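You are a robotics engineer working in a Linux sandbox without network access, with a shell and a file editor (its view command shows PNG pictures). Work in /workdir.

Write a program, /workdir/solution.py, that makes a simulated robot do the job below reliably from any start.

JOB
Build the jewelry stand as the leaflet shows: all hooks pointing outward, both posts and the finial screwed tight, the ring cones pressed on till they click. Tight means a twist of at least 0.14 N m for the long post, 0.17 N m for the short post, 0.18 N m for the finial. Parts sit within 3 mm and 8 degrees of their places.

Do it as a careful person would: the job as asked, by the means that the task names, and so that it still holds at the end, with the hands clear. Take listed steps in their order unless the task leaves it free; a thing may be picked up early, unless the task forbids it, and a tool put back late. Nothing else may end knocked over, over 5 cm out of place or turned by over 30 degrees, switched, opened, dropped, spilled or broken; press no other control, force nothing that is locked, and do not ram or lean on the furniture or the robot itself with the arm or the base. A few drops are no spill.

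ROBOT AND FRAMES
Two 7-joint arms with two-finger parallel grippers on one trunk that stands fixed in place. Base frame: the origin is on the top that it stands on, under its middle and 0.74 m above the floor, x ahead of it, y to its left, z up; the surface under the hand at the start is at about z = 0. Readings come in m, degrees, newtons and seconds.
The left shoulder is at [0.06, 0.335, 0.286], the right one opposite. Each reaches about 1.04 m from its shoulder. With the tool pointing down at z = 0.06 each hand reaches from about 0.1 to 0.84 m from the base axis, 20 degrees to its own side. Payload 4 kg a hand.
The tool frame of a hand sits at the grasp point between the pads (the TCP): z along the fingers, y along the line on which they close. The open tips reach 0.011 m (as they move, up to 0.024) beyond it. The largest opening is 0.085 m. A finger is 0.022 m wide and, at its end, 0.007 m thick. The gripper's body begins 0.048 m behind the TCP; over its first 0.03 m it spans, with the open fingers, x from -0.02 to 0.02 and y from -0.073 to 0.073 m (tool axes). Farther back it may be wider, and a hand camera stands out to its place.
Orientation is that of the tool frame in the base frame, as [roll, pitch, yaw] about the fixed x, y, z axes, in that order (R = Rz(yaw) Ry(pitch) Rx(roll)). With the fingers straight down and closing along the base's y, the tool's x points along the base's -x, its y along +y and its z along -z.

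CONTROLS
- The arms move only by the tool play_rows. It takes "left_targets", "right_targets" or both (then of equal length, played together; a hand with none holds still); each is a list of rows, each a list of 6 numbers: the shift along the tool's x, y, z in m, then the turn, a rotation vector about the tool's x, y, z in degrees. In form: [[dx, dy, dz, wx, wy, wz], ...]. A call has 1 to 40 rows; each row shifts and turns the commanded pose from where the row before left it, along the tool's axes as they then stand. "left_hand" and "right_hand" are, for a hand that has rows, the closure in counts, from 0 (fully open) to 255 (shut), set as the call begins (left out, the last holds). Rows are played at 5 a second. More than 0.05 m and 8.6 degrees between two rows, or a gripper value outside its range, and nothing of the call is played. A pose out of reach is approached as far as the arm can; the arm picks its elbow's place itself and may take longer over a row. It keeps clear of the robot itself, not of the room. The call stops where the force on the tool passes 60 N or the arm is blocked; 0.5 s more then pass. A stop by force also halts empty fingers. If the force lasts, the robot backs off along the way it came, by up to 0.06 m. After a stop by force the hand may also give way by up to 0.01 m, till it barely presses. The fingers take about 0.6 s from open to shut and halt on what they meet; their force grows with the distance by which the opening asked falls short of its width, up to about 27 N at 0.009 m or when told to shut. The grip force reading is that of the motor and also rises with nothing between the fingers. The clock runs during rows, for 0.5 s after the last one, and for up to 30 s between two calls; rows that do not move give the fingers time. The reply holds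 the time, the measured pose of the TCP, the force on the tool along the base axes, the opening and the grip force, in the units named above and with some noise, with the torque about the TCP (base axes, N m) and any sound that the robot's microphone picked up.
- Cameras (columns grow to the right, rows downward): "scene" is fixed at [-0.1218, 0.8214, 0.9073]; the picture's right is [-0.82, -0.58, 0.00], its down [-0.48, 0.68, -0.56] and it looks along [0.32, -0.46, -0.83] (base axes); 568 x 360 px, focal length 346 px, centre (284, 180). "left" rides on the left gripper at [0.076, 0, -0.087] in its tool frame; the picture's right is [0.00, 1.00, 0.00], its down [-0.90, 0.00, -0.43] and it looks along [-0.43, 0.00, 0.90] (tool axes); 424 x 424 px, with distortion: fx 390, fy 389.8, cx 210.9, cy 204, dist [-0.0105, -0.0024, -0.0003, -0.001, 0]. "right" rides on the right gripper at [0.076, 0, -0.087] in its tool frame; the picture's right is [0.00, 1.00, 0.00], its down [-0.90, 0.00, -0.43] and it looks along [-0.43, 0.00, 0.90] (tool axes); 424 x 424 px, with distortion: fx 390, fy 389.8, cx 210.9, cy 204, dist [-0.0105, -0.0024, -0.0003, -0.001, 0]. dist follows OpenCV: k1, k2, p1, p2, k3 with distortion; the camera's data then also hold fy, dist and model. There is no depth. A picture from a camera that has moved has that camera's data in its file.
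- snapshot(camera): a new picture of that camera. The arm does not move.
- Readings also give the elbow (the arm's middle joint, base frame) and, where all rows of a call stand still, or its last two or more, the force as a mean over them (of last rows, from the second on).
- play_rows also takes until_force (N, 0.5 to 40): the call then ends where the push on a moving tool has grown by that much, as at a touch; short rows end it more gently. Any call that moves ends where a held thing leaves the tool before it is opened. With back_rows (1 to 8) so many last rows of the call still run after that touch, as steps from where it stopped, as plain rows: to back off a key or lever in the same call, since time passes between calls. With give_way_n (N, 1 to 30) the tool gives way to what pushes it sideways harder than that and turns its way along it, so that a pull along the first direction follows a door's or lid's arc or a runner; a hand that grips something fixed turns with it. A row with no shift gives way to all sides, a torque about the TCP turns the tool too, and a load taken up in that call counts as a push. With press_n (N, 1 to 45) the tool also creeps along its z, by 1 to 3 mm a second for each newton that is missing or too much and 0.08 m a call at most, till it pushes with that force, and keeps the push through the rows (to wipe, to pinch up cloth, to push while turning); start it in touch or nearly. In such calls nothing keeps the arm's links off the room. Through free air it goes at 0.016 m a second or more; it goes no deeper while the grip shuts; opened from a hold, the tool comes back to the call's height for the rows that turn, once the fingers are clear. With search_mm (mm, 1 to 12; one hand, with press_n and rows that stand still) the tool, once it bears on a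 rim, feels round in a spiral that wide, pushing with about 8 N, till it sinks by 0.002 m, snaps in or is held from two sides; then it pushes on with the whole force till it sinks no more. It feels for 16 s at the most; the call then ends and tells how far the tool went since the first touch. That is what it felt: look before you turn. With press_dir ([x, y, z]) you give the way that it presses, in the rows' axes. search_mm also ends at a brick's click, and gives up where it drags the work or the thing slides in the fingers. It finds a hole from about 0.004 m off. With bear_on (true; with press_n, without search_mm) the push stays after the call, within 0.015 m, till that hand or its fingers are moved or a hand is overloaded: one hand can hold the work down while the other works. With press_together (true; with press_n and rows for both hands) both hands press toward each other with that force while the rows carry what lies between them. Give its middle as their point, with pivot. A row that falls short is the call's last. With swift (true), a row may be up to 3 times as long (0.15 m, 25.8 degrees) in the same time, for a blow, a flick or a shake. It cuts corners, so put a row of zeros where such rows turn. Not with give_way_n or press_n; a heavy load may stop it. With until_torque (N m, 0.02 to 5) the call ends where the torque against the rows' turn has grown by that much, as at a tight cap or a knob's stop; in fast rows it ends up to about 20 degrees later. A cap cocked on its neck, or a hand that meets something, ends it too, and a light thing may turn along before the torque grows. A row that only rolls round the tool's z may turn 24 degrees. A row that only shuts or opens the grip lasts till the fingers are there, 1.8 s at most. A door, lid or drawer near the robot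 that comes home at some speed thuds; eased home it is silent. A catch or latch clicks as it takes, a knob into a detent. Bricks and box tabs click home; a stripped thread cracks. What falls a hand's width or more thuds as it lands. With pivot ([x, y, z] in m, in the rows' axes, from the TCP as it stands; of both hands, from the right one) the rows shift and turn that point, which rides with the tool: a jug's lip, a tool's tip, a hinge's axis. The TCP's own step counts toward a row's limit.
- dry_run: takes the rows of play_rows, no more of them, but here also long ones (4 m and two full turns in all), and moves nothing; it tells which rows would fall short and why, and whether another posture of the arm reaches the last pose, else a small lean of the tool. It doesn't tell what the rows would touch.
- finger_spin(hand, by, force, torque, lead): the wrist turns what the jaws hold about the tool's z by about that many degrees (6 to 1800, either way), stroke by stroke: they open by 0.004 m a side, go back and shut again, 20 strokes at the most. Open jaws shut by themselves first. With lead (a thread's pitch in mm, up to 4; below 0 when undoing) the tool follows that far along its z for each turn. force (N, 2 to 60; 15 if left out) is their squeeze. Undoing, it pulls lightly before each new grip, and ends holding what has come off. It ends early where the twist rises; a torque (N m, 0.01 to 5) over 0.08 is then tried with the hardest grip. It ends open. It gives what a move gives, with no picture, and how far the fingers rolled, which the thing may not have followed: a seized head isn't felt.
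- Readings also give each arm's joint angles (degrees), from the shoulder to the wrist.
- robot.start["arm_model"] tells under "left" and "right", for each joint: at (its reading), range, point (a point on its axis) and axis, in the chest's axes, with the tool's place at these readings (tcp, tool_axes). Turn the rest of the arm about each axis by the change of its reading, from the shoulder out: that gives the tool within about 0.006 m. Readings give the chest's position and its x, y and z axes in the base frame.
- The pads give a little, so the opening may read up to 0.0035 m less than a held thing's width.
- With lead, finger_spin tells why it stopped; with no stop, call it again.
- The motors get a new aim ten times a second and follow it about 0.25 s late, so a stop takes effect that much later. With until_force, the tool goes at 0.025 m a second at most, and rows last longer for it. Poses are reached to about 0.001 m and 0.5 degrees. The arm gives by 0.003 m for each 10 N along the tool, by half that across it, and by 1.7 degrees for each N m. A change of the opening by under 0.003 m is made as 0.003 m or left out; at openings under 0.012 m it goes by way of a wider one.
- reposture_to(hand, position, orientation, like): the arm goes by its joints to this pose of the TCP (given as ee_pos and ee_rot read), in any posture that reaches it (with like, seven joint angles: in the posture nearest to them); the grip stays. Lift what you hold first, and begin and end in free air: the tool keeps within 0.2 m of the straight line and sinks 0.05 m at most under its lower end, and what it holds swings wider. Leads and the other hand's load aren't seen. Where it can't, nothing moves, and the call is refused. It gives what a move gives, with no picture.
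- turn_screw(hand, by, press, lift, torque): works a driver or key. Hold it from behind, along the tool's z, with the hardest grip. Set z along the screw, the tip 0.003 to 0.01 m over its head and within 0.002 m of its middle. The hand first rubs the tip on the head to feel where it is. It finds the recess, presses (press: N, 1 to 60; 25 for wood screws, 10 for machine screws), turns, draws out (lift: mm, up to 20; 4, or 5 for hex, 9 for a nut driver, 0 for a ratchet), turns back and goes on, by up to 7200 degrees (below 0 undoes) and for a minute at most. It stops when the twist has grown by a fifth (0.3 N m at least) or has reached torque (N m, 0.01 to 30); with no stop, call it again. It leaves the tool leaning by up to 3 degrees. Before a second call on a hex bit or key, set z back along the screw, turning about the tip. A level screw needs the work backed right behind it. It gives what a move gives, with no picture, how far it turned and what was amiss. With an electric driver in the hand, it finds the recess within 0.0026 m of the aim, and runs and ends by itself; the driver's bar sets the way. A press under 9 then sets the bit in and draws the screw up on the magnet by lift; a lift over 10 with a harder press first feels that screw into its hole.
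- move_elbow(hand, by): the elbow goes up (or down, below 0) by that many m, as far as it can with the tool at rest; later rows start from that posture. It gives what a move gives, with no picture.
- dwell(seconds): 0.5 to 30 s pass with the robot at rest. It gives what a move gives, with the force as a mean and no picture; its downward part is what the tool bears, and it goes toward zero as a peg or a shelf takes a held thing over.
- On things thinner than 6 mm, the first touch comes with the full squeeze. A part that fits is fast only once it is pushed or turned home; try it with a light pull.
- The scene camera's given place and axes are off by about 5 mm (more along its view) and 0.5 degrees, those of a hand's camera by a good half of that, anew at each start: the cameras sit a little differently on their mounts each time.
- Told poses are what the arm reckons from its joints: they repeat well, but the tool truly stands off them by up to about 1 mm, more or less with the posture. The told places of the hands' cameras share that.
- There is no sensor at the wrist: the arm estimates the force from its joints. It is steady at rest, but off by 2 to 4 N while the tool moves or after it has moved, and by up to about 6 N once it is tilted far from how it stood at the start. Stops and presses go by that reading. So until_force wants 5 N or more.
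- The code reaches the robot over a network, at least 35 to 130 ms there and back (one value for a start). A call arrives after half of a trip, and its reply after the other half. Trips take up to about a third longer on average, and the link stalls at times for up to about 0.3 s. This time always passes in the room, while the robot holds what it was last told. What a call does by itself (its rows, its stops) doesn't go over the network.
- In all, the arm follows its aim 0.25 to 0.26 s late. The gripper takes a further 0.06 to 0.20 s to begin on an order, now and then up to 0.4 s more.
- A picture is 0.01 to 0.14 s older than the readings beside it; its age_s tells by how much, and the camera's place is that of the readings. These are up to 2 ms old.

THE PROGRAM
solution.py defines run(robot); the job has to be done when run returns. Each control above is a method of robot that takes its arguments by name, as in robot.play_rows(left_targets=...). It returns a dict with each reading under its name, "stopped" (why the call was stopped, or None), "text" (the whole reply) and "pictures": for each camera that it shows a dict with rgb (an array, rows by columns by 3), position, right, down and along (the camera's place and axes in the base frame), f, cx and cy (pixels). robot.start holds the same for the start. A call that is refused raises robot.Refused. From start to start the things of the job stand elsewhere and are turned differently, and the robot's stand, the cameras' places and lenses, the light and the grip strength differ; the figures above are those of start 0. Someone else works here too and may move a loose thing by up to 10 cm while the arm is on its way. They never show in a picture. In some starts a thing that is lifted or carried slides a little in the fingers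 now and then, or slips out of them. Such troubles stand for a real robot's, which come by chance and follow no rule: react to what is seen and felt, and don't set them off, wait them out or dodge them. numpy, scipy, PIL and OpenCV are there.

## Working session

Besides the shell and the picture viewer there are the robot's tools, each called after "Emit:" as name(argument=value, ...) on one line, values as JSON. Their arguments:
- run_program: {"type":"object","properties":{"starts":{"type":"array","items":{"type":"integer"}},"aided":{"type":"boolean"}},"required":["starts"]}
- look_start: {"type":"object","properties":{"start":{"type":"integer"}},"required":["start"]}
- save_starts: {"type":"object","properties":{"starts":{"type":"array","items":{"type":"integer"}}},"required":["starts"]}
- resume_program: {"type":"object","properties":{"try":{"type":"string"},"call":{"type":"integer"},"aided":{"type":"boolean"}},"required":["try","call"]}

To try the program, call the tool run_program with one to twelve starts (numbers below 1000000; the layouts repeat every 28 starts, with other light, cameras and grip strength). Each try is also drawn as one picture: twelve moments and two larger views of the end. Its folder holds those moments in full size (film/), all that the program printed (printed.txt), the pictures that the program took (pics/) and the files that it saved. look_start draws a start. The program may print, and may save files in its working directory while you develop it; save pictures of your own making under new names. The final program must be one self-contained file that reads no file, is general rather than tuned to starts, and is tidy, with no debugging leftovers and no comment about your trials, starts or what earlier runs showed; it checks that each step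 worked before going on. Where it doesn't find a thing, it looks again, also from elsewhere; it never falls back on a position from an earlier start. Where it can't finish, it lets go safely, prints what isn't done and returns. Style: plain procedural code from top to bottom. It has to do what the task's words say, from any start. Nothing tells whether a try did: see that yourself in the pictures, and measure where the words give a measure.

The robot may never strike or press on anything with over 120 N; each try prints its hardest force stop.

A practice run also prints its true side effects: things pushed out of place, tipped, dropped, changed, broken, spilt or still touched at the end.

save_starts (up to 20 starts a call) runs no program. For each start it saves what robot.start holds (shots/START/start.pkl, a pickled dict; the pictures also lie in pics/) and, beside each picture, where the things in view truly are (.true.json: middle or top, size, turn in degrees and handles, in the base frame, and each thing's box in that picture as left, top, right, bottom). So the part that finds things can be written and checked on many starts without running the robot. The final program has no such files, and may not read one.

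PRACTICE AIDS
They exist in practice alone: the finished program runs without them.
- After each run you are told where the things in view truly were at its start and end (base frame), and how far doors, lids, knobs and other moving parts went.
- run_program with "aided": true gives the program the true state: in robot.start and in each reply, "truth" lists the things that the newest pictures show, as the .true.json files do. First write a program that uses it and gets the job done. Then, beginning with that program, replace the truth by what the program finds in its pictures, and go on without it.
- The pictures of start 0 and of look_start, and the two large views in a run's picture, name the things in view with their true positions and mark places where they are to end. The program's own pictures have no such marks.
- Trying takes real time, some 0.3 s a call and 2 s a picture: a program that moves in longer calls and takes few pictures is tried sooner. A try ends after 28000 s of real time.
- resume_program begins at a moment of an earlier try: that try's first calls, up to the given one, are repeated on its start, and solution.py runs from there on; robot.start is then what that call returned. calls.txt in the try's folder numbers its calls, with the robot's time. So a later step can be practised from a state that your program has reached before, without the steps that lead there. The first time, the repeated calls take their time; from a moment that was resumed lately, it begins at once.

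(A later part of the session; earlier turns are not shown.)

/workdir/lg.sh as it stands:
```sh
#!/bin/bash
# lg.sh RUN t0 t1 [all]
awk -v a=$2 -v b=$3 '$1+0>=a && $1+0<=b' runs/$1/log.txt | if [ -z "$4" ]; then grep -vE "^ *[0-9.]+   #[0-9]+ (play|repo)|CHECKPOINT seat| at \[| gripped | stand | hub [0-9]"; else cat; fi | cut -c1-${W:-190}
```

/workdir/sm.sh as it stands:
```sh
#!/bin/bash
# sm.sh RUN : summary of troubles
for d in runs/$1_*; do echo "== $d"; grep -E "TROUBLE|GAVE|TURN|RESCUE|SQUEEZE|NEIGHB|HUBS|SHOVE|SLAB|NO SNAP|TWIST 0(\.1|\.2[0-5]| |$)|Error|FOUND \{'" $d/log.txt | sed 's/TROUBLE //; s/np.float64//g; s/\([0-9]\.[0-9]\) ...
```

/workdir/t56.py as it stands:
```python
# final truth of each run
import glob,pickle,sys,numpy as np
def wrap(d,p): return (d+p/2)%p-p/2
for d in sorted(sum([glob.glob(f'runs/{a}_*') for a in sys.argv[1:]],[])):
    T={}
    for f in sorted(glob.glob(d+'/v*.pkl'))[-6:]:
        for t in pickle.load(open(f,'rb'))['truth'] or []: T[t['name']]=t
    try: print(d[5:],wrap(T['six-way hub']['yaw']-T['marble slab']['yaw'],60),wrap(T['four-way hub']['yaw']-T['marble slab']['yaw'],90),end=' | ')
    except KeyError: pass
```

```bash
cd /workdir && grep -n "def screw_tight" -A 26 src/j_building.py
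```

```text
76:def screw_tight(part):
77-    """Turns a part down its thread till it bears, then tightens it; gives the twist that was reached.
78-
79-    The strokes are short, as long ones swing the elbow round and pull the tool off the part's axis."""
80-    hand, tool = part["hand"], tool_pose(part["hand"])
81-    state["held"], rolled, reached, torque = None, 0, 0, TIGHT
82-    for stroke in [STROKE / 2] + [STROKE] * 30:
83-        reply = call("finger_spin", hand=hand, by=stroke, torque=0.1, lead=PITCH)
84-        rolled += reply.get("fingers rolled", 0)
85-        if "twist" in str(reply["stopped"]):
86-            if "twist" in str(call("finger_spin", hand=hand, by=60, torque=torque)["stopped"]):
87-                return torque
88-            reached, torque = 0.1, max(torque - 0.02, 0.21)
89-        move(hand, raised(tool, -PITCH / 1000 * rolled / 360) @ turn("z", -STROKE / 2))
90-        note("joints", joints_of(hand))
91-    return reached
92-
93-
94-def press_on(hand, spot, force, step=0.0015):
95-    """Presses straight down on a spot with shut fingers."""
96-    if opening(hand) > 0.002:
97-        set_jaws(hand, 0)
98-    tool = tool_pose(hand)
99-    lean = -tool[2, :3]
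100-    corner = 0.0053 * lean + [0.00575 * np.clip(lean[0] / 0.3, -1, 1), 0, tip_reach(0) - 0.0053]
101-    touch = shift(*(spot - apply(tool, corner))) @ tool
102-    move(hand, raised(touch, 0.003), step=0.004)
```

Emit:
run_program(starts=[1156,1160,1165,1166,1171,1172,1174,1148,1150,1153,1162,1169], aided=true)

```text
start 1156: the program ran to its end; ended at 2239 s after 811 calls; force stops 0; side effects: none; picture: runs/044_start1156/film.png
truly, at the start (base frame, m): marble slab middle [0.29, -0.25, 0.016], turned -90.0 degrees; earring dish middle [0.129, -0.09, 0.013], turned -11.0 degrees; six-way hub middle [0.576, -0.48, 0.013], turned -87.0 degrees; long hook middle [0.133, -0.675, 0.007], turned 175.0 degrees; long hook middle [0.247, -0.473, 0.009], turned 61.0 degrees; long hook middle [0.515, -0.695, 0.007], turned 24.0 degrees; long hook middle [0.45, -0.391, 0.007], turned 76.0 degrees; long hook middle [0.136, -0.501, 0.007], turned -73.0 degrees; four-way hub middle [0.461, -0.015, 0.013], turned -8.0 degrees; short hook middle [0.378, 0.154, 0.007], turned 157.0 degrees; short hook middle [0.153, 0.209, 0.007], turned 104.0 degrees; short hook middle [0.188, 0.112, 0.007], turned 55.0 degrees; short hook middle [0.128, -0.002, 0.007], turned 51.0 degrees; ring cone middle [0.158, -0.384, 0.008], turned -152.0 degrees; ring cone middle [0.412, -0.558, 0.008], turned 36.0 degrees; ring cone middle [0.42, -0.643, 0.008], turned -178.0 degrees
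truly, at the end (base frame, m): marble slab middle [0.289, -0.249, 0.016], turned -90.0 degrees; earring dish middle [0.261, -0.141, 0.031], turned -101.0 degrees; two-sided mirror middle [0.335, -0.15, 0.059], turned -90.0 degrees; six-way hub middle [0.29, -0.249, 0.101], turned -30.0 degrees; long hook middle [0.29, -0.183, 0.106], turned 90.0 degrees; long hook middle [0.29, -0.316, 0.106], turned -90.0 degrees; long hook middle [0.232, -0.281, 0.108], turned -155.0 degrees; long hook middle [0.346, -0.284, 0.108], turned -36.0 degrees; long hook middle [0.232, -0.216, 0.106], turned 150.0 degrees; long hook middle [0.348, -0.216, 0.106], turned 30.0 degrees; four-way hub middle [0.29, -0.25, 0.167], turned 0.0 degrees; short hook middle [0.29, -0.194, 0.174], turned 90.0 degrees; short hook middle [0.234, -0.25, 0.174], turned 180.0 degrees; short hook middle [0.346, -0.251, 0.174], turned -3.0 degrees; short hook middle [0.29, -0.305, 0.174], turned -90.0 degrees; ring cone middle [0.329, -0.339, 0.047], turned 40.0 degrees
[] 2239 3393

start 1160: the program ran to its end; ended at 2138 s after 782 calls; force stops 0; side effects: none; picture: runs/044_start1160/film.png
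truly, at the start (base frame, m): marble slab middle [0.29, 0.35, 0.016], turned -90.0 degrees; earring dish middle [0.172, 0.479, 0.013], turned 76.0 degrees; two-sided mirror middle [0.3, 0.571, 0.041], turned -123.0 degrees; six-way hub middle [0.452, 0.518, 0.013], turned 92.0 degrees; long hook middle [0.503, 0.007, 0.007], turned 152.0 degrees; long hook middle [0.399, 0.105, 0.007], turned -17.0 degrees; long hook middle [0.154, 0.387, 0.007], turned -155.0 degrees; long hook middle [0.078, -0.009, 0.007], turned 91.0 degrees; long hook middle [0.453, -0.072, 0.007], turned -1.0 degrees; four-way hub middle [0.114, 0.682, 0.013], turned -129.0 degrees; short hook middle [0.153, 0.823, 0.007], turned -142.0 degrees; short hook middle [0.416, 0.76, 0.007], turned 127.0 degrees; short hook middle [0.304, 0.868, 0.007], turned 72.0 degrees; short hook middle [0.349, 0.768, 0.007], turned 83.0 degrees; ring cone middle [0.407, 0.267, 0.008], turned -113.0 degrees; long post middle [0.462, 0.338, 0.054], turned -67.0 degrees
truly, at the end (base frame, m): marble slab middle [0.29, 0.35, 0.016], turned -90.0 degrees; earring dish middle [0.262, 0.458, 0.031], turned 49.0 degrees; two-sided mirror middle [0.336, 0.451, 0.059], turned -90.0 degrees; six-way hub middle [0.289, 0.351, 0.101], turned 92.0 degrees; long hook middle [0.291, 0.284, 0.108], turned -88.0 degrees; long hook middle [0.231, 0.382, 0.108], turned 152.0 degrees; long hook middle [0.233, 0.315, 0.106], turned -148.0 degrees; long hook middle [0.345, 0.386, 0.108], turned 32.0 degrees; long hook middle [0.348, 0.319, 0.106], turned -28.0 degrees; long hook middle [0.287, 0.416, 0.108], turned 92.0 degrees; four-way hub middle [0.29, 0.35, 0.167], turned -86.0 degrees; short hook middle [0.235, 0.346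, 0.174], turned -176.0 degrees; short hook middle [0.287, 0.406, 0.174], turned 93.0 degrees; short hook middle [0.346, 0.354, 0.174], turned 4.0 degrees; short hook middle [0.294, 0.295, 0.174], turned -87.0 degrees; ring cone middle [0.33, 0.26, 0.047], turned -41.0 degrees
[] 2138 3226

start 1165: the program ran to its end; ended at 2441 s after 842 calls; force stops 0; side effects: none; picture: runs/044_start1165/film.png
truly, at the start (base frame, m): marble slab middle [0.29, 0.35, 0.016], turned -90.0 degrees; two-sided mirror middle [0.273, 0.555, 0.041], turned -81.0 degrees; six-way hub middle [0.422, 0.077, 0.013], turned -69.0 degrees; long hook middle [0.489, 0.308, 0.007], turned -79.0 degrees; long hook middle [0.264, 0.083, 0.007], turned 125.0 degrees; long hook middle [0.285, -0.184, 0.007], turned 96.0 degrees; long hook middle [0.106, 0.038, 0.007], turned -107.0 degrees; long hook middle [0.518, -0.08, 0.007], turned -79.0 degrees; four-way hub middle [0.485, 0.624, 0.013], turned 94.0 degrees; short hook middle [0.353, 0.637, 0.007], turned 120.0 degrees; short hook middle [0.087, 0.605, 0.007], turned 154.0 degrees; short hook middle [0.24, 0.922, 0.007], turned 166.0 degrees; ring cone middle [0.19, 0.09, 0.008], turned -11.0 degrees; ring cone middle [0.159, 0.238, 0.008], turned -154.0 degrees; ring cone middle [0.224, -0.028, 0.008], turned 137.0 degrees; long post middle [0.412, 0.279, 0.054], turned -128.0 degrees
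truly, at the end (base frame, m): marble slab middle [0.29, 0.351, 0.016], turned -90.0 degrees; earring dish middle [0.262, 0.458, 0.031], turned -150.0 degrees; two-sided mirror middle [0.336, 0.451, 0.059], turned -90.0 degrees; six-way hub middle [0.29, 0.35, 0.101], turned -30.0 degrees; long hook middle [0.29, 0.416, 0.108], turned 91.0 degrees; long hook middle [0.348, 0.384, 0.106], turned 30.0 degrees; long hook middle [0.233, 0.316, 0.106], turned -149.0 degrees; long hook middle [0.348, 0.317, 0.106], turned -30.0 degrees; long hook middle [0.232, 0.384, 0.106], turned 150.0 degrees; long hook middle [0.291, 0.284, 0.108], turned -90.0 degrees; four-way hub middle [0.29, 0.351, 0.167], turned 88.0 degrees; short hook middle [0.346, 0.349, 0.174], turned -2.0 degrees; short hook middle [0.235, 0.352, 0.174], turned 178.0 degrees; short hook middle [0.292, 0.407, 0.174], turned 90.0 degrees; short hook middle [0.289, 0.295, 0.174], turned -92.0 degrees; ring cone middle [0.33, 0.261, 0.047], turned 0.0 degrees
[] 2441 3746

start 1166: the program ran to its end; ended at 2275 s after 823 calls; force stops 0; side effects: none; picture: runs/044_start1166/film.png
truly, at the start (base frame, m): marble slab middle [0.311, -0.243, 0.016], turned -88.0 degrees; earring dish middle [0.123, 0.077, 0.013], turned 95.0 degrees; two-sided mirror middle [0.315, -0.031, 0.041], turned -89.0 degrees; six-way hub middle [0.498, -0.523, 0.013], turned -69.0 degrees; long hook middle [0.071, -0.664, 0.007], turned -81.0 degrees; long hook middle [0.175, -0.65, 0.007], turned 65.0 degrees; long hook middle [0.235, -0.733, 0.009], turned -22.0 degrees; long hook middle [0.169, -0.37, 0.007], turned -97.0 degrees; long hook middle [0.203, -0.477, 0.007], turned 138.0 degrees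; long hook middle [0.404, -0.671, 0.007], turned -77.0 degrees; four-way hub middle [0.468, -0.048, 0.013], turned -176.0 degrees; short hook middle [0.091, -0.057, 0.007], turned 132.0 degrees; ring cone middle [0.431, -0.154, 0.008], turned 100.0 degrees; ring cone middle [0.367, -0.77, 0.008], turned -134.0 degrees; ring cone middle [0.394, -0.54, 0.008], turned -12.0 degrees; long post middle [0.433, -0.264, 0.054], turned -112.0 degrees
truly, at the end (base frame, m): marble slab middle [0.311, -0.243, 0.016], turned -88.0 degrees; earring dish middle [0.279, -0.136, 0.031], turned 45.0 degrees; six-way hub middle [0.311, -0.243, 0.101], turned -26.0 degrees; long hook middle [0.37, -0.272, 0.108], turned -26.0 degrees; long hook middle [0.257, -0.279, 0.108], turned -147.0 degrees; long hook middle [0.253, -0.213, 0.108], turned 154.0 degrees; long hook middle [0.315, -0.309, 0.106], turned -86.0 degrees; four-way hub middle [0.311, -0.242, 0.167], turned -177.0 degrees; short hook middle [0.255, -0.245, 0.174], turned -177.0 degrees; short hook middle [0.313, -0.298, 0.174], turned -87.0 degrees; short hook middle [0.367, -0.24, 0.174], turned 3.0 degrees; ring cone middle [0.274, -0.334, 0.047], turned -77.0 degrees; ring cone middle [0.354, -0.331, 0.047], turned 60.0 degrees; ring cone middle [0.315, -0.367, 0.047], turned -16.0 degrees; long post middle [0.311, -0.243, 0.072], turned -102.0 degrees; short post middle [0.311, -0.243, 0.153], turned 27.0 degrees
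[] 2275 3445

start 1171: the program ran to its end; ended at 2185 s after 812 calls; force stops 0; side effects: none; picture: runs/044_start1171/film.png
truly, at the start (base frame, m): marble slab middle [0.254, 0.061, 0.016], turned 90.0 degrees; earring dish middle [0.438, 0.144, 0.013], turned -113.0 degrees; two-sided mirror middle [0.383, 0.24, 0.041], turned -84.0 degrees; six-way hub middle [0.508, -0.289, 0.013], turned -7.0 degrees; long hook middle [0.371, -0.505, 0.007], turned 124.0 degrees; long hook middle [0.434, 0.05, 0.007], turned -56.0 degrees; long hook middle [0.045, -0.164, 0.007], turned -156.0 degrees; long hook middle [0.401, -0.266, 0.007], turned 133.0 degrees; long hook middle [0.265, -0.14, 0.007], turned 99.0 degrees; four-way hub middle [0.553, 0.321, 0.013], turned 121.0 degrees; short hook middle [0.348, 0.352, 0.007], turned -89.0 degrees; short hook middle [0.276, 0.556, 0.007], turned -124.0 degrees; short hook middle [0.186, 0.282, 0.007], turned 170.0 degrees; short hook middle [0.216, 0.399, 0.007], turned -44.0 degrees; ring cone middle [0.373, -0.065, 0.008], turned -115.0 degrees; ring cone middle [0.369, -0.375, 0.008], turned 94.0 degrees
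truly, at the end (base frame, m): marble slab middle [0.254, 0.061, 0.016], turned 90.0 degrees; earring dish middle [0.282, -0.047, 0.031], turned -143.0 degrees; two-sided mirror middle [0.208, -0.04, 0.059], turned -90.0 degrees; six-way hub middle [0.254, 0.06, 0.101], turned 29.0 degrees; long hook middle [0.256, 0.126, 0.108], turned 89.0 degrees; long hook middle [0.195, 0.029, 0.106], turned -151.0 degrees; long hook middle [0.197, 0.095, 0.106], turned 149.0 degrees; long hook middle [0.252, -0.005, 0.108], turned -91.0 degrees; long hook middle [0.313, 0.092, 0.106], turned 29.0 degrees; long hook middle [0.311, 0.026, 0.106], turned -31.0 degrees; four-way hub middle [0.254, 0.06, 0.167], turned 86.0 degrees; short hook middle [0.258, 0.116, 0.174], turned 86.0 degrees; short hook middle [0.25, 0.005, 0.174], turned -95.0 degrees; short hook middle [0.198, 0.064, 0.174], turned 175.0 degrees; short hook middle [0.31, 0.056, 0.174], turned -5.0 degrees; ring cone middle [0.254, 0.186, 0.047], turned -1.0 degrees
[] 2185 3399

start 1172: the program ran to its end; ended at 2768 s after 1065 calls; force stops 0; side effects: none; picture: runs/044_start1172/film.png
truly, at the start (base frame, m): marble slab middle [0.29, -0.35, 0.016], turned -90.0 degrees; earring dish middle [0.45, 0.056, 0.013], turned 162.0 degrees; two-sided mirror middle [0.369, -0.134, 0.041], turned -109.0 degrees; six-way hub middle [0.448, -0.661, 0.013], turned 72.0 degrees; long hook middle [0.28, -0.596, 0.005], turned -64.0 degrees; long hook middle [0.265, -0.704, 0.007], turned -65.0 degrees; long hook middle [0.091, -0.781, 0.007], turned -151.0 degrees; long hook middle [0.082, -0.49, 0.007], turned 168.0 degrees; long hook middle [0.381, -0.792, 0.007], turned -123.0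 degrees; long hook middle [0.036, -0.653, 0.007], turned 174.0 degrees; short hook middle [0.364, -0.05, 0.007], turned 23.0 degrees; ring cone middle [0.421, -0.261, 0.008], turned 38.0 degrees; ring cone middle [0.165, -0.411, 0.008], turned 107.0 degrees; ring cone middle [0.133, -0.65, 0.008], turned 89.0 degrees; long post middle [0.459, -0.461, 0.054], turned -62.0 degrees; short post middle [0.406, -0.36, 0.013], turned -103.0 degrees
truly, at the end (base frame, m): marble slab middle [0.289, -0.349, 0.016], turned -90.0 degrees; earring dish middle [0.261, -0.241, 0.031], turned 151.0 degrees; six-way hub middle [0.29, -0.35, 0.101], turned 90.0 degrees; long hook middle [0.29, -0.416, 0.106], turned -89.0 degrees; long hook middle [0.231, -0.317, 0.106], turned 151.0 degrees; long hook middle [0.233, -0.383, 0.108], turned -149.0 degrees; long hook middle [0.347, -0.316, 0.106], turned 31.0 degrees; long hook middle [0.347, -0.383, 0.108], turned -30.0 degrees; four-way hub middle [0.289, -0.35, 0.167], turned -84.0 degrees; short hook middle [0.295, -0.405, 0.174], turned -83.0 degrees; short hook middle [0.345, -0.344, 0.174], turned 4.0 degrees; short hook middle [0.284, -0.294, 0.174], turned 95.0 degrees; short hook middle [0.234, -0.356, 0.174], turned -173.0 degrees; ring cone middle [0.329, -0.439, 0.047], turned -132.0 degrees; ring cone middle [0.249, -0.439, 0.047], turned 24.0 degrees; ring cone middle [0.289, -0.474, 0.047], turned -18.0 degrees
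['finial'] 2768 3766

start 1174: the program ran to its end; ended at 2488 s after 898 calls; force stops 0; side effects: none; picture: runs/044_start1174/film.png
truly, at the start (base frame, m): marble slab middle [0.248, -0.248, 0.016], turned -94.0 degrees; earring dish middle [0.451, 0.101, 0.013], turned 2.0 degrees; two-sided mirror middle [0.323, -0.037, 0.041], turned -104.0 degrees; six-way hub middle [0.452, -0.44, 0.013], turned -86.0 degrees; long hook middle [0.19, -0.752, 0.007], turned -97.0 degrees; long hook middle [0.471, -0.634, 0.007], turned -57.0 degrees; long hook middle [0.474, -0.544, 0.007], turned -132.0 degrees; long hook middle [0.209, -0.46, 0.007], turned -132.0 degrees; long hook middle [0.352, -0.577, 0.007], turned 79.0 degrees; long hook middle [0.095, -0.614, 0.007], turned 162.0 degrees; four-way hub middle [0.45, -0.027, 0.013], turned -82.0 degrees; short hook middle [0.247, -0.028, 0.007], turned -176.0 degrees; short hook middle [0.174, 0.02, 0.007], turned -74.0 degrees; ring cone middle [0.267, -0.741, 0.008], turned -45.0 degrees; ring cone middle [0.411, -0.765, 0.008], turned -89.0 degrees; ring cone middle [0.59, -0.506, 0.008], turned -48.0 degrees
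truly, at the end (base frame, m): marble slab middle [0.248, -0.247, 0.016], turned -94.0 degrees; earring dish middle [0.228, -0.138, 0.031], turned -33.0 degrees; two-sided mirror middle [0.301, -0.151, 0.059], turned -94.0 degrees; six-way hub middle [0.247, -0.247, 0.101], turned -36.0 degrees; long hook middle [0.241, -0.314, 0.106], turned -96.0 degrees; long hook middle [0.301, -0.286, 0.108], turned -34.0 degrees; long hook middle [0.307, -0.22, 0.108], turned 26.0 degrees; long hook middle [0.194, -0.208, 0.106], turned 144.0 degrees; long hook middle [0.187, -0.274, 0.108], turned -156.0 degrees; four-way hub middle [0.248, -0.248, 0.167], turned -92.0 degrees; short hook middle [0.246, -0.303, 0.174], turned -92.0 degrees; short hook middle [0.193, -0.245, 0.174], turned 177.0 degrees; short hook middle [0.304, -0.25, 0.174], turned -2.0 degrees; ring cone middle [0.281, -0.34, 0.047], turned 14.0 degrees; ring cone middle [0.239, -0.372, 0.047], turned -106.0 degrees; ring cone middle [0.202, -0.334, 0.047], turned -45.0 degrees
[] 2488 3697

start 1148: the program ran to its end; ended at 2234 s after 850 calls; force stops 0; side effects: none; picture: runs/044_start1148/film.png
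truly, at the start (base frame, m): marble slab middle [0.29, 0.25, 0.016], turned -90.0 degrees; earring dish middle [0.132, 0.675, 0.013], turned -169.0 degrees; two-sided mirror middle [0.369, 0.499, 0.041], turned -87.0 degrees; six-way hub middle [0.461, 0.276, 0.013], turned -48.0 degrees; long hook middle [0.39, -0.034, 0.007], turned -126.0 degrees; long hook middle [0.508, 0.093, 0.007], turned 133.0 degrees; long hook middle [0.065, 0.239, 0.007], turned 159.0 degrees; long hook middle [0.411, -0.163, 0.007], turned 1.0 degrees; long hook middle [0.222, -0.179, 0.007], turned -167.0 degrees; long hook middle [0.126, 0.15, 0.007], turned -42.0 degrees; four-way hub middle [0.471, 0.625, 0.013], turned 163.0 degrees; short hook middle [0.339, 0.62, 0.007], turned 101.0 degrees; short hook middle [0.244, 0.452, 0.007], turned -80.0 degrees; short hook middle [0.591, 0.5, 0.007], turned -21.0 degrees; ring cone middle [0.243, 0.037, 0.008], turned -134.0 degrees; ring cone middle [0.163, 0.281, 0.008], turned 9.0 degrees
truly, at the end (base frame, m): marble slab middle [0.29, 0.25, 0.016], turned -90.0 degrees; earring dish middle [0.262, 0.359, 0.031], turned 123.0 degrees; two-sided mirror middle [0.336, 0.35, 0.059], turned -90.0 degrees; six-way hub middle [0.291, 0.25, 0.101], turned -31.0 degrees; long hook middle [0.232, 0.218, 0.106], turned -151.0 degrees; long hook middle [0.346, 0.216, 0.108], turned -31.0 degrees; long hook middle [0.292, 0.317, 0.106], turned 89.0 degrees; long hook middle [0.289, 0.183, 0.106], turned -91.0 degrees; long hook middle [0.235, 0.284, 0.108], turned 149.0 degrees; long hook middle [0.349, 0.282, 0.106], turned 29.0 degrees; four-way hub middle [0.29, 0.25, 0.167], turned 90.0 degrees; short hook middle [0.345, 0.249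, 0.174], turned 0.0 degrees; short hook middle [0.289, 0.305, 0.174], turned 90.0 degrees; short hook middle [0.29, 0.194, 0.174], turned -90.0 degrees; short hook middle [0.234, 0.249, 0.174], turned 180.0 degrees; ring cone middle [0.33, 0.16, 0.047], turned -24.0 degrees
[] 2234 3356

start 1150: the program ran to its end; ended at 2172 s after 797 calls; force stops 0; side effects: none; picture: runs/044_start1150/film.png
truly, at the start (base frame, m): marble slab middle [0.285, -0.148, 0.016], turned -90.0 degrees; two-sided mirror middle [0.318, 0.07, 0.041], turned -101.0 degrees; six-way hub middle [0.495, -0.368, 0.013], turned -84.0 degrees; long hook middle [0.442, -0.141, 0.007], turned 123.0 degrees; long hook middle [0.172, -0.574, 0.007], turned -71.0 degrees; long hook middle [0.512, -0.481, 0.007], turned -128.0 degrees; long hook middle [0.161, -0.376, 0.007], turned -158.0 degrees; four-way hub middle [0.5, 0.172, 0.013], turned 76.0 degrees; short hook middle [0.155, 0.308, 0.007], turned 79.0 degrees; ring cone middle [0.406, -0.273, 0.008], turned 98.0 degrees; ring cone middle [0.149, -0.344, 0.008], turned -69.0 degrees; ring cone middle [0.246, -0.554, 0.008], turned -38.0 degrees; long post middle [0.482, -0.217, 0.054], turned -85.0 degrees; short post middle [0.458, 0.057, 0.013], turned 69.0 degrees; finial middle [0.258, -0.361, 0.014], turned -174.0 degrees; long hook holder middle [0.315, -0.46, 0.01], turned -90.0 degrees
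truly, at the end (base frame, m): marble slab middle [0.284, -0.148, 0.016], turned -90.0 degrees; earring dish middle [0.257, -0.04, 0.031], turned -174.0 degrees; six-way hub middle [0.284, -0.149, 0.101], turned 29.0 degrees; long hook middle [0.285, -0.082, 0.106], turned 89.0 degrees; long hook middle [0.226, -0.181, 0.108], turned -151.0 degrees; long hook middle [0.283, -0.215, 0.108], turned -91.0 degrees; long hook middle [0.343, -0.117, 0.106], turned 29.0 degrees; long hook middle [0.341, -0.184, 0.106], turned -31.0 degrees; long hook middle [0.227, -0.115, 0.108], turned 149.0 degrees; four-way hub middle [0.284, -0.149, 0.167], turned 89.0 degrees; short hook middle [0.283, -0.205, 0.174], turned -90.0 degrees; short hook middle [0.284, -0.093, 0.174], turned 90.0 degrees; short hook middle [0.228, -0.147, 0.174], turned 179.0 degrees; short hook middle [0.339, -0.15, 0.174], turned -2.0 degrees; ring cone middle [0.244, -0.238, 0.047], turned 79.0 degrees; ring cone middle [0.284, -0.273, 0.047], turned -141.0 degrees
[] 2172 3305

start 1153: the program ran to its end; ended at 2116 s after 757 calls; force stops 0; side effects: none; picture: runs/044_start1153/film.png
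truly, at the start (base frame, m): marble slab middle [0.277, 0.046, 0.016], turned -93.0 degrees; earring dish middle [0.185, 0.278, 0.013], turned 24.0 degrees; two-sided mirror middle [0.31, 0.258, 0.041], turned -95.0 degrees; six-way hub middle [0.47, -0.157, 0.013], turned 80.0 degrees; long hook middle [0.56, -0.26, 0.007], turned -22.0 degrees; long hook middle [0.375, -0.493, 0.007], turned -8.0 degrees; long hook middle [0.407, -0.48, 0.007], turned -17.0 degrees; long hook middle [0.126, -0.41, 0.007], turned 85.0 degrees; long hook middle [0.19, -0.163, 0.007], turned -111.0 degrees; long hook middle [0.494, -0.351, 0.009], turned -22.0 degrees; four-way hub middle [0.475, 0.278, 0.013], turned -91.0 degrees; short hook middle [0.312, 0.358, 0.007], turned 102.0 degrees; short hook middle [0.51, 0.035, 0.007], turned 99.0 degrees; short hook middle [0.417, 0.398, 0.007], turned 108.0 degrees; ring cone middle [0.46, -0.258, 0.008], turned 53.0 degrees; ring cone middle [0.1, -0.188, 0.008], turned -106.0 degrees
truly, at the end (base frame, m): marble slab middle [0.276, 0.046, 0.016], turned -94.0 degrees; earring dish middle [0.256, 0.155, 0.031], turned -10.0 degrees; two-sided mirror middle [0.328, 0.142, 0.059], turned -93.0 degrees; six-way hub middle [0.276, 0.046, 0.101], turned 86.0 degrees; long hook middle [0.331, 0.009, 0.108], turned -34.0 degrees; long hook middle [0.216, 0.018, 0.106], turned -154.0 degrees; long hook middle [0.271, -0.02, 0.106], turned -94.0 degrees; long hook middle [0.221, 0.084, 0.106], turned 146.0 degrees; long hook middle [0.282, 0.113, 0.106], turned 86.0 degrees; four-way hub middle [0.277, 0.046, 0.167], turned -96.0 degrees; short hook middle [0.271, -0.01, 0.174], turned -96.0 degrees; short hook middle [0.332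, 0.04, 0.174], turned -6.0 degrees; short hook middle [0.221, 0.052, 0.174], turned 173.0 degrees; short hook middle [0.282, 0.102, 0.174], turned 85.0 degrees; ring cone middle [0.31, -0.047, 0.047], turned -3.0 degrees; ring cone middle [0.268, -0.079, 0.047], turned 76.0 degrees
[] 2116 3294

start 1162: the program ran to its end; ended at 2455 s after 888 calls; force stops 0; side effects: none; picture: runs/044_start1162/film.png
truly, at the start (base frame, m): marble slab middle [0.304, -0.148, 0.016], turned -89.0 degrees; earring dish middle [0.101, -0.107, 0.013], turned -95.0 degrees; two-sided mirror middle [0.34, 0.059, 0.041], turned -85.0 degrees; six-way hub middle [0.463, -0.356, 0.013], turned -93.0 degrees; long hook middle [0.446, -0.507, 0.007], turned 173.0 degrees; long hook middle [0.181, -0.025, 0.007], turned 165.0 degrees; long hook middle [0.024, -0.192, 0.007], turned 40.0 degrees; long hook middle [0.237, -0.511, 0.009], turned -102.0 degrees; long hook middle [0.401, -0.587, 0.007], turned 68.0 degrees; four-way hub middle [0.362, 0.222, 0.013], turned -93.0 degrees; short hook middle [0.144, 0.066, 0.007], turned 158.0 degrees; short hook middle [0.176, -0.143, 0.007], turned -159.0 degrees; short hook middle [0.082, 0.067, 0.007], turned 173.0 degrees; ring cone middle [0.37, -0.366, 0.008], turned 56.0 degrees; ring cone middle [0.246, -0.589, 0.008], turned -34.0 degrees; ring cone middle [0.452, -0.438, 0.008], turned 173.0 degrees
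truly, at the end (base frame, m): marble slab middle [0.303, -0.148, 0.016], turned -89.0 degrees; earring dish middle [0.274, -0.04, 0.031], turned -81.0 degrees; two-sided mirror middle [0.348, -0.047, 0.059], turned -90.0 degrees; six-way hub middle [0.304, -0.148, 0.101], turned 30.0 degrees; long hook middle [0.303, -0.214, 0.108], turned -90.0 degrees; long hook middle [0.247, -0.115, 0.108], turned 150.0 degrees; long hook middle [0.304, -0.082, 0.108], turned 90.0 degrees; long hook middle [0.36, -0.115, 0.108], turned 30.0 degrees; long hook middle [0.246, -0.181, 0.108], turned -150.0 degrees; long hook middle [0.361, -0.182, 0.107], turned -31.0 degrees; four-way hub middle [0.303, -0.147, 0.167], turned -87.0 degrees; short hook middle [0.359, -0.145, 0.174], turned 2.0 degrees; short hook middle [0.299, -0.092, 0.174], turned 94.0 degrees; short hook middle [0.247, -0.15, 0.174], turned -178.0 degrees; short hook middle [0.307, -0.203, 0.174], turned -86.0 degrees; ring cone middle [0.304, -0.273, 0.047], turned -16.0 degrees
[] 2454 3554

start 1169: the program ran to its end; ended at 2361 s after 836 calls; force stops 0; side effects: none; picture: runs/044_start1169/film.png
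truly, at the start (base frame, m): marble slab middle [0.214, -0.065, 0.016], turned 94.0 degrees; earring dish middle [0.498, 0.268, 0.013], turned 134.0 degrees; two-sided mirror middle [0.353, 0.101, 0.041], turned -78.0 degrees; six-way hub middle [0.55, -0.439, 0.013], turned -108.0 degrees; long hook middle [0.265, -0.262, 0.007], turned 11.0 degrees; long hook middle [0.203, -0.463, 0.007], turned -6.0 degrees; long hook middle [0.295, -0.56, 0.007], turned 97.0 degrees; long hook middle [0.243, -0.653, 0.007], turned 172.0 degrees; long hook middle [0.406, -0.476, 0.007], turned 120.0 degrees; long hook middle [0.165, -0.311, 0.007], turned -157.0 degrees; four-way hub middle [0.448, -0.071, 0.013], turned -49.0 degrees; short hook middle [0.478, 0.181, 0.007], turned 52.0 degrees; short hook middle [0.21, 0.288, 0.007], turned 11.0 degrees; ring cone middle [0.425, -0.377, 0.008], turned 141.0 degrees; ring cone middle [0.521, -0.55, 0.008], turned 45.0 degrees; ring cone middle [0.104, -0.474, 0.008], turned 152.0 degrees
truly, at the end (base frame, m): marble slab middle [0.214, -0.066, 0.016], turned 94.0 degrees; earring dish middle [0.249, -0.172, 0.031], turned 89.0 degrees; two-sided mirror middle [0.177, -0.168, 0.059], turned -86.0 degrees; six-way hub middle [0.214, -0.066, 0.101], turned -25.0 degrees; long hook middle [0.268, -0.028, 0.108], turned 35.0 degrees; long hook middle [0.161, -0.104, 0.108], turned -144.0 degrees; long hook middle [0.208, 0.0, 0.108], turned 95.0 degrees; long hook middle [0.221, -0.132, 0.108], turned -85.0 degrees; long hook middle [0.154, -0.038, 0.108], turned 155.0 degrees; long hook middle [0.274, -0.093, 0.108], turned -24.0 degrees; four-way hub middle [0.214, -0.066, 0.167], turned -82.0 degrees; short hook middle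 [0.205, -0.01, 0.174], turned 99.0 degrees; short hook middle [0.222, -0.121, 0.174], turned -84.0 degrees; ring cone middle [0.248, 0.027, 0.047], turned -162.0 degrees; ring cone middle [0.168, 0.022, 0.047], turned 130.0 degrees; ring cone middle [0.206, 0.059, 0.047], turned 100.0 degrees
[] 2361 3632
```

```bash
cd /workdir && W=700 ./sm.sh 044; python t56.py 044; ./lg.sh 044_start1172 2300 2800 | tail -70
```

```text
== runs/044_start1148
923 long hook was not gripped well | 950 there is no room to grip long hook | 1188 TURN 3.2 | 1552 short hook is not where it was | 1816 TURN 4.7 | 1864 finial slipped out of fingers | 2228 HUBS [(-0.4), (-0.0)] | 

== runs/044_start1150
79 RESCUE cone [ 0.1 -0.3  0.0] 565.2 725.3 | 129 right arm finds no clear way | 129 RESCUE cone [ 0.1 -0.3  0.0] 565.2 783.6 | 165 cone was not gripped well | 449 there was no way to fit a cone | 1221 TURN -2.2 | 1749 TURN 7.9 | 2165 HUBS [(0.8), (0.4)] | 

== runs/044_start1153
1192 RESCUE finial [ 0.3 -0.1  0.0] inf 1146.5 | 1210 finial is not where it was | 1524 short hook was not gripped well | 1652 short hook is not where it was | 1700 TURN 5.9 | 2108 HUBS [(1.8), (-0.8)] | 

== runs/044_start1156
73 RESCUE long hook [ 0.17   -0.2  0.007 ] inf 5.4 | 718 six-way hub was not gripped well | 722 six-way hub is not where it was | 1180 TURN 4.6 | 1694 short hook was not gripped well | 1775 short hook lies otherwise than expected | 1816 TURN 3.7 | 2233 HUBS [(-0.2), (0.3)] | 

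== runs/044_start1160
161 dish slipped out of fingers | 856 long hook is not where it was | 1001 long hook slipped out of fingers | 1462 short hook slipped out of fingers | 1657 short hook was not gripped well | 1668 short hook is not where it was | 1715 short hook lies otherwise than expected | 1750 TURN 5.6 | 2133 HUBS [(-1.4), (-3.6)] | 

== runs/044_start1162
171 RESCUE finial [ 0.4 -0.1  0.0] 359.8 113.2 | 472 there is no room to grip cone | 615 long post sits badly in fingers | 1263 long hook slipped out of fingers | 1280 long hook does not look as expected | 1339 long hook slipped out of fingers | 1426 TURN -7.633 | 1925 short hook slipped out of fingers | 2051 TURN 6.8 | 2448 HUBS [(0.6), (-2.8)] | 

== runs/044_start1165
73 RESCUE long hook [0.1 0.3 0.007 ] inf 84.7 | 309 cone lies otherwise than expected | 730 six-way hub slipped out of fingers | 922 long hook slipped out of fingers | 1098 there was no way to fit a long hook | 1117 long hook does not look as expected | 1167 there was no way to fit a long hook | 1250 a long hook was missing | 1291 long hook was not gripped well | 1297 there was no way to fit a long hook | 1297 SQUEEZE long hook 503.2 | 1347 there was no way to fit a long hook | 1422 TURN 3.5 | 1989 short hook lies otherwise than expected | 2027 TURN 7.2 | 2070 finial slipped out of fingers | 2436 HUBS [(1.5), (-0.5)] | 

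== runs/044_start1166
132 RESCUE short post [ 0.1 -0.2  0.0] 508.0 128.732 | 1101 long hook slipped out of fingers | 1175 TURN 3.4 | 1562 short hook does not look as expected | 1705 short hook slipped out of fingers | 1762 there was no way to fit a short hook | 1804 TURN 9.4 | 1838 finial is not where it was | 1852 finial does not look as expected | 1903 finial slipped out of fingers | 2269 HUBS [(-0.6), (-1.7)] | 

== runs/044_start1169
188 dish sits badly in fingers | 837 long hook slipped out of fingers | 900 long hook was not gripped well | 914 long hook is not where it was | 1060 long hook slipped out of fingers | 1180 long hook does not look as expected | 1243 there was no way to fit a long hook | 1243 SQUEEZE long hook 1056.2 | 1286 there was no way to fit a long hook | 1348 TURN 3.4 | 1677 short hook does not look as expected | 1700 short hook slipped out of fingers | 1965 TURN 5.2 | 2352 HUBS [(-2.5), (0.6)] | 

== runs/044_start1171
427 cone is not where it was | 1175 TURN -5.8 | 1753 TURN 6.0 | 2176 HUBS [(-0.7), (3.8)] | 

== runs/044_start1172
134 RESCUE short post [ 0.4 -0.3  0.0] 402.0 17.3 | 180 RESCUE cone [ 0.164  -0.4  0.0] 564.5 12.2 | 209 RESCUE finial [ 0.1 -0.3  0.0] inf 80.3 | 225 finial slipped out of fingers | 228 RESCUE finial [ 0.1 -0.3  0.0] inf 57.8 | 242 finial does not look as expected | 242 RESCUE finial [ 0.1 -0.3  0.0] inf 552.9 | 266 left arm finds no clear way | 876 long hook slipped out of fingers | 1184 there was no way to fit a long hook | 1194 long hook is not where it was | 1321 TURN 2.1 | 1727 short hook is not where it was | 1789 short hook slipped out of fingers | 1819 short hook does not look as expected | 1911 there was no way to fit a short hook | 1917 SHOVE short hook [ 0.      0.2  0.     -0.0 

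== runs/044_start1174
75 RESCUE finial [ 0.384  -0.2  0.0] 362.6 15.5 | 1162 TURN 14.8 | 1640 short hook does not look as expected | 1717 there was no way to fit a short hook | 1717 SQUEEZE short hook 874.6 | 1782 left arm finds no clear way | 1966 short hook was not gripped well | 2085 TURN 6.4 | 2481 HUBS [(-1.8), (-1.1)] | 

044_start1148 -1.0 0.0 | 044_start1150 -1.0 -1.0 | 044_start1153 0.0 -2.0 | 044_start1156 0.0 0.0 | 044_start1160 2.0 4.0 | 044_start1162 -1.0 2.0 | 044_start1165 0.0 -2.0 | 044_start1166 2.0 1.0 | 044_start1169 1.0 4.0 | 044_start1171 -1.0 -4.0 | 044_start1172 0.0 6.0 | 044_start1174 -2.0 2.0 |  2446.6 TROUBLE a finial was missing
 2446.6 CHECKPOINT finial 931
 2454.2   #933 picture 197 right
 2454.2 TROUBLE there was no way to fit a finial
 2454.2 CHECKPOINT finial 933
 2481.2   #936 picture 198 left
 2483.0   #938 picture 199 left
 2489.1   #941 picture 200 right
 2492.1   #943 picture 201 right
 2496.3   #945 picture 202 right
 2500.6   #947 picture 203 right
 2504.8   #949 picture 204 right
 2511.1   #952 picture 205 right
 2514.1   #954 picture 206 right
 2521.0   #956 picture 207 right
 2524.0   #958 picture 208 right
 2530.2   #961 picture 209 right
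 2530.2 TROUBLE a finial was missing
 2530.2 CHECKPOINT finial 961
 2535.4   #963 picture 210 right
 2535.4 TROUBLE there was no way to fit a finial
 2535.4 CHECKPOINT finial 963
 2561.0   #966 picture 211 left
 2563.5   #968 picture 212 left
 2569.6   #971 picture 213 right
 2572.1   #973 picture 214 right
 2579.8   #976 picture 215 right
 2584.7   #978 picture 216 right
 2588.4   #980 picture 217 right
 2594.8   #982 picture 218 right
 2597.8   #984 picture 219 right
 2601.6   #986 picture 220 right
 2601.6 TROUBLE a finial was missing
 2601.6 CHECKPOINT finial 986
 2607.7   #988 picture 221 right
 2607.7 TROUBLE there was no way to fit a finial
 2607.7 CHECKPOINT finial 988
 2633.1   #991 picture 222 left
 2635.6   #993 picture 223 left
 2641.6   #996 picture 224 right
 2644.5   #998 picture 225 right
 2648.8   #1000 picture 226 right
 2653.1   #1002 picture 227 right
 2657.4   #1004 picture 228 right
 2660.2   #1006 picture 229 right
 2666.3   #1008 picture 230 right
 2668.9   #1010 picture 231 right
 2674.0   #1012 picture 232 right
 2674.0 TROUBLE a finial was missing
 2674.0 CHECKPOINT finial 1012
 2680.0   #1014 picture 233 right
 2680.0 TROUBLE there was no way to fit a finial
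 2680.0 CHECKPOINT finial 1014
 2705.8   #1017 picture 234 left
 2707.7   #1019 picture 235 left
 2713.7   #1022 picture 236 right
 2716.4   #1024 picture 237 right
 2721.3   #1026 picture 238 right
 2724.9   #1028 picture 239 right
 2726.6   #1030 picture 240 right
 2731.0   #1032 picture 241 right
 2740.0   #1035 picture 242 right
 2742.5   #1037 picture 243 right
 2748.2   #1039 picture 244 right
 2750.8   #1041 picture 245 right
 2757.7   #1044 picture 246 right
 2757.7 TROUBLE a finial was missing
 2757.7 GAVE UP no way was found to fit the finial
 2757.7 CHECKPOINT leave 1044
 2768.0 CHECKPOINT end 1046
```

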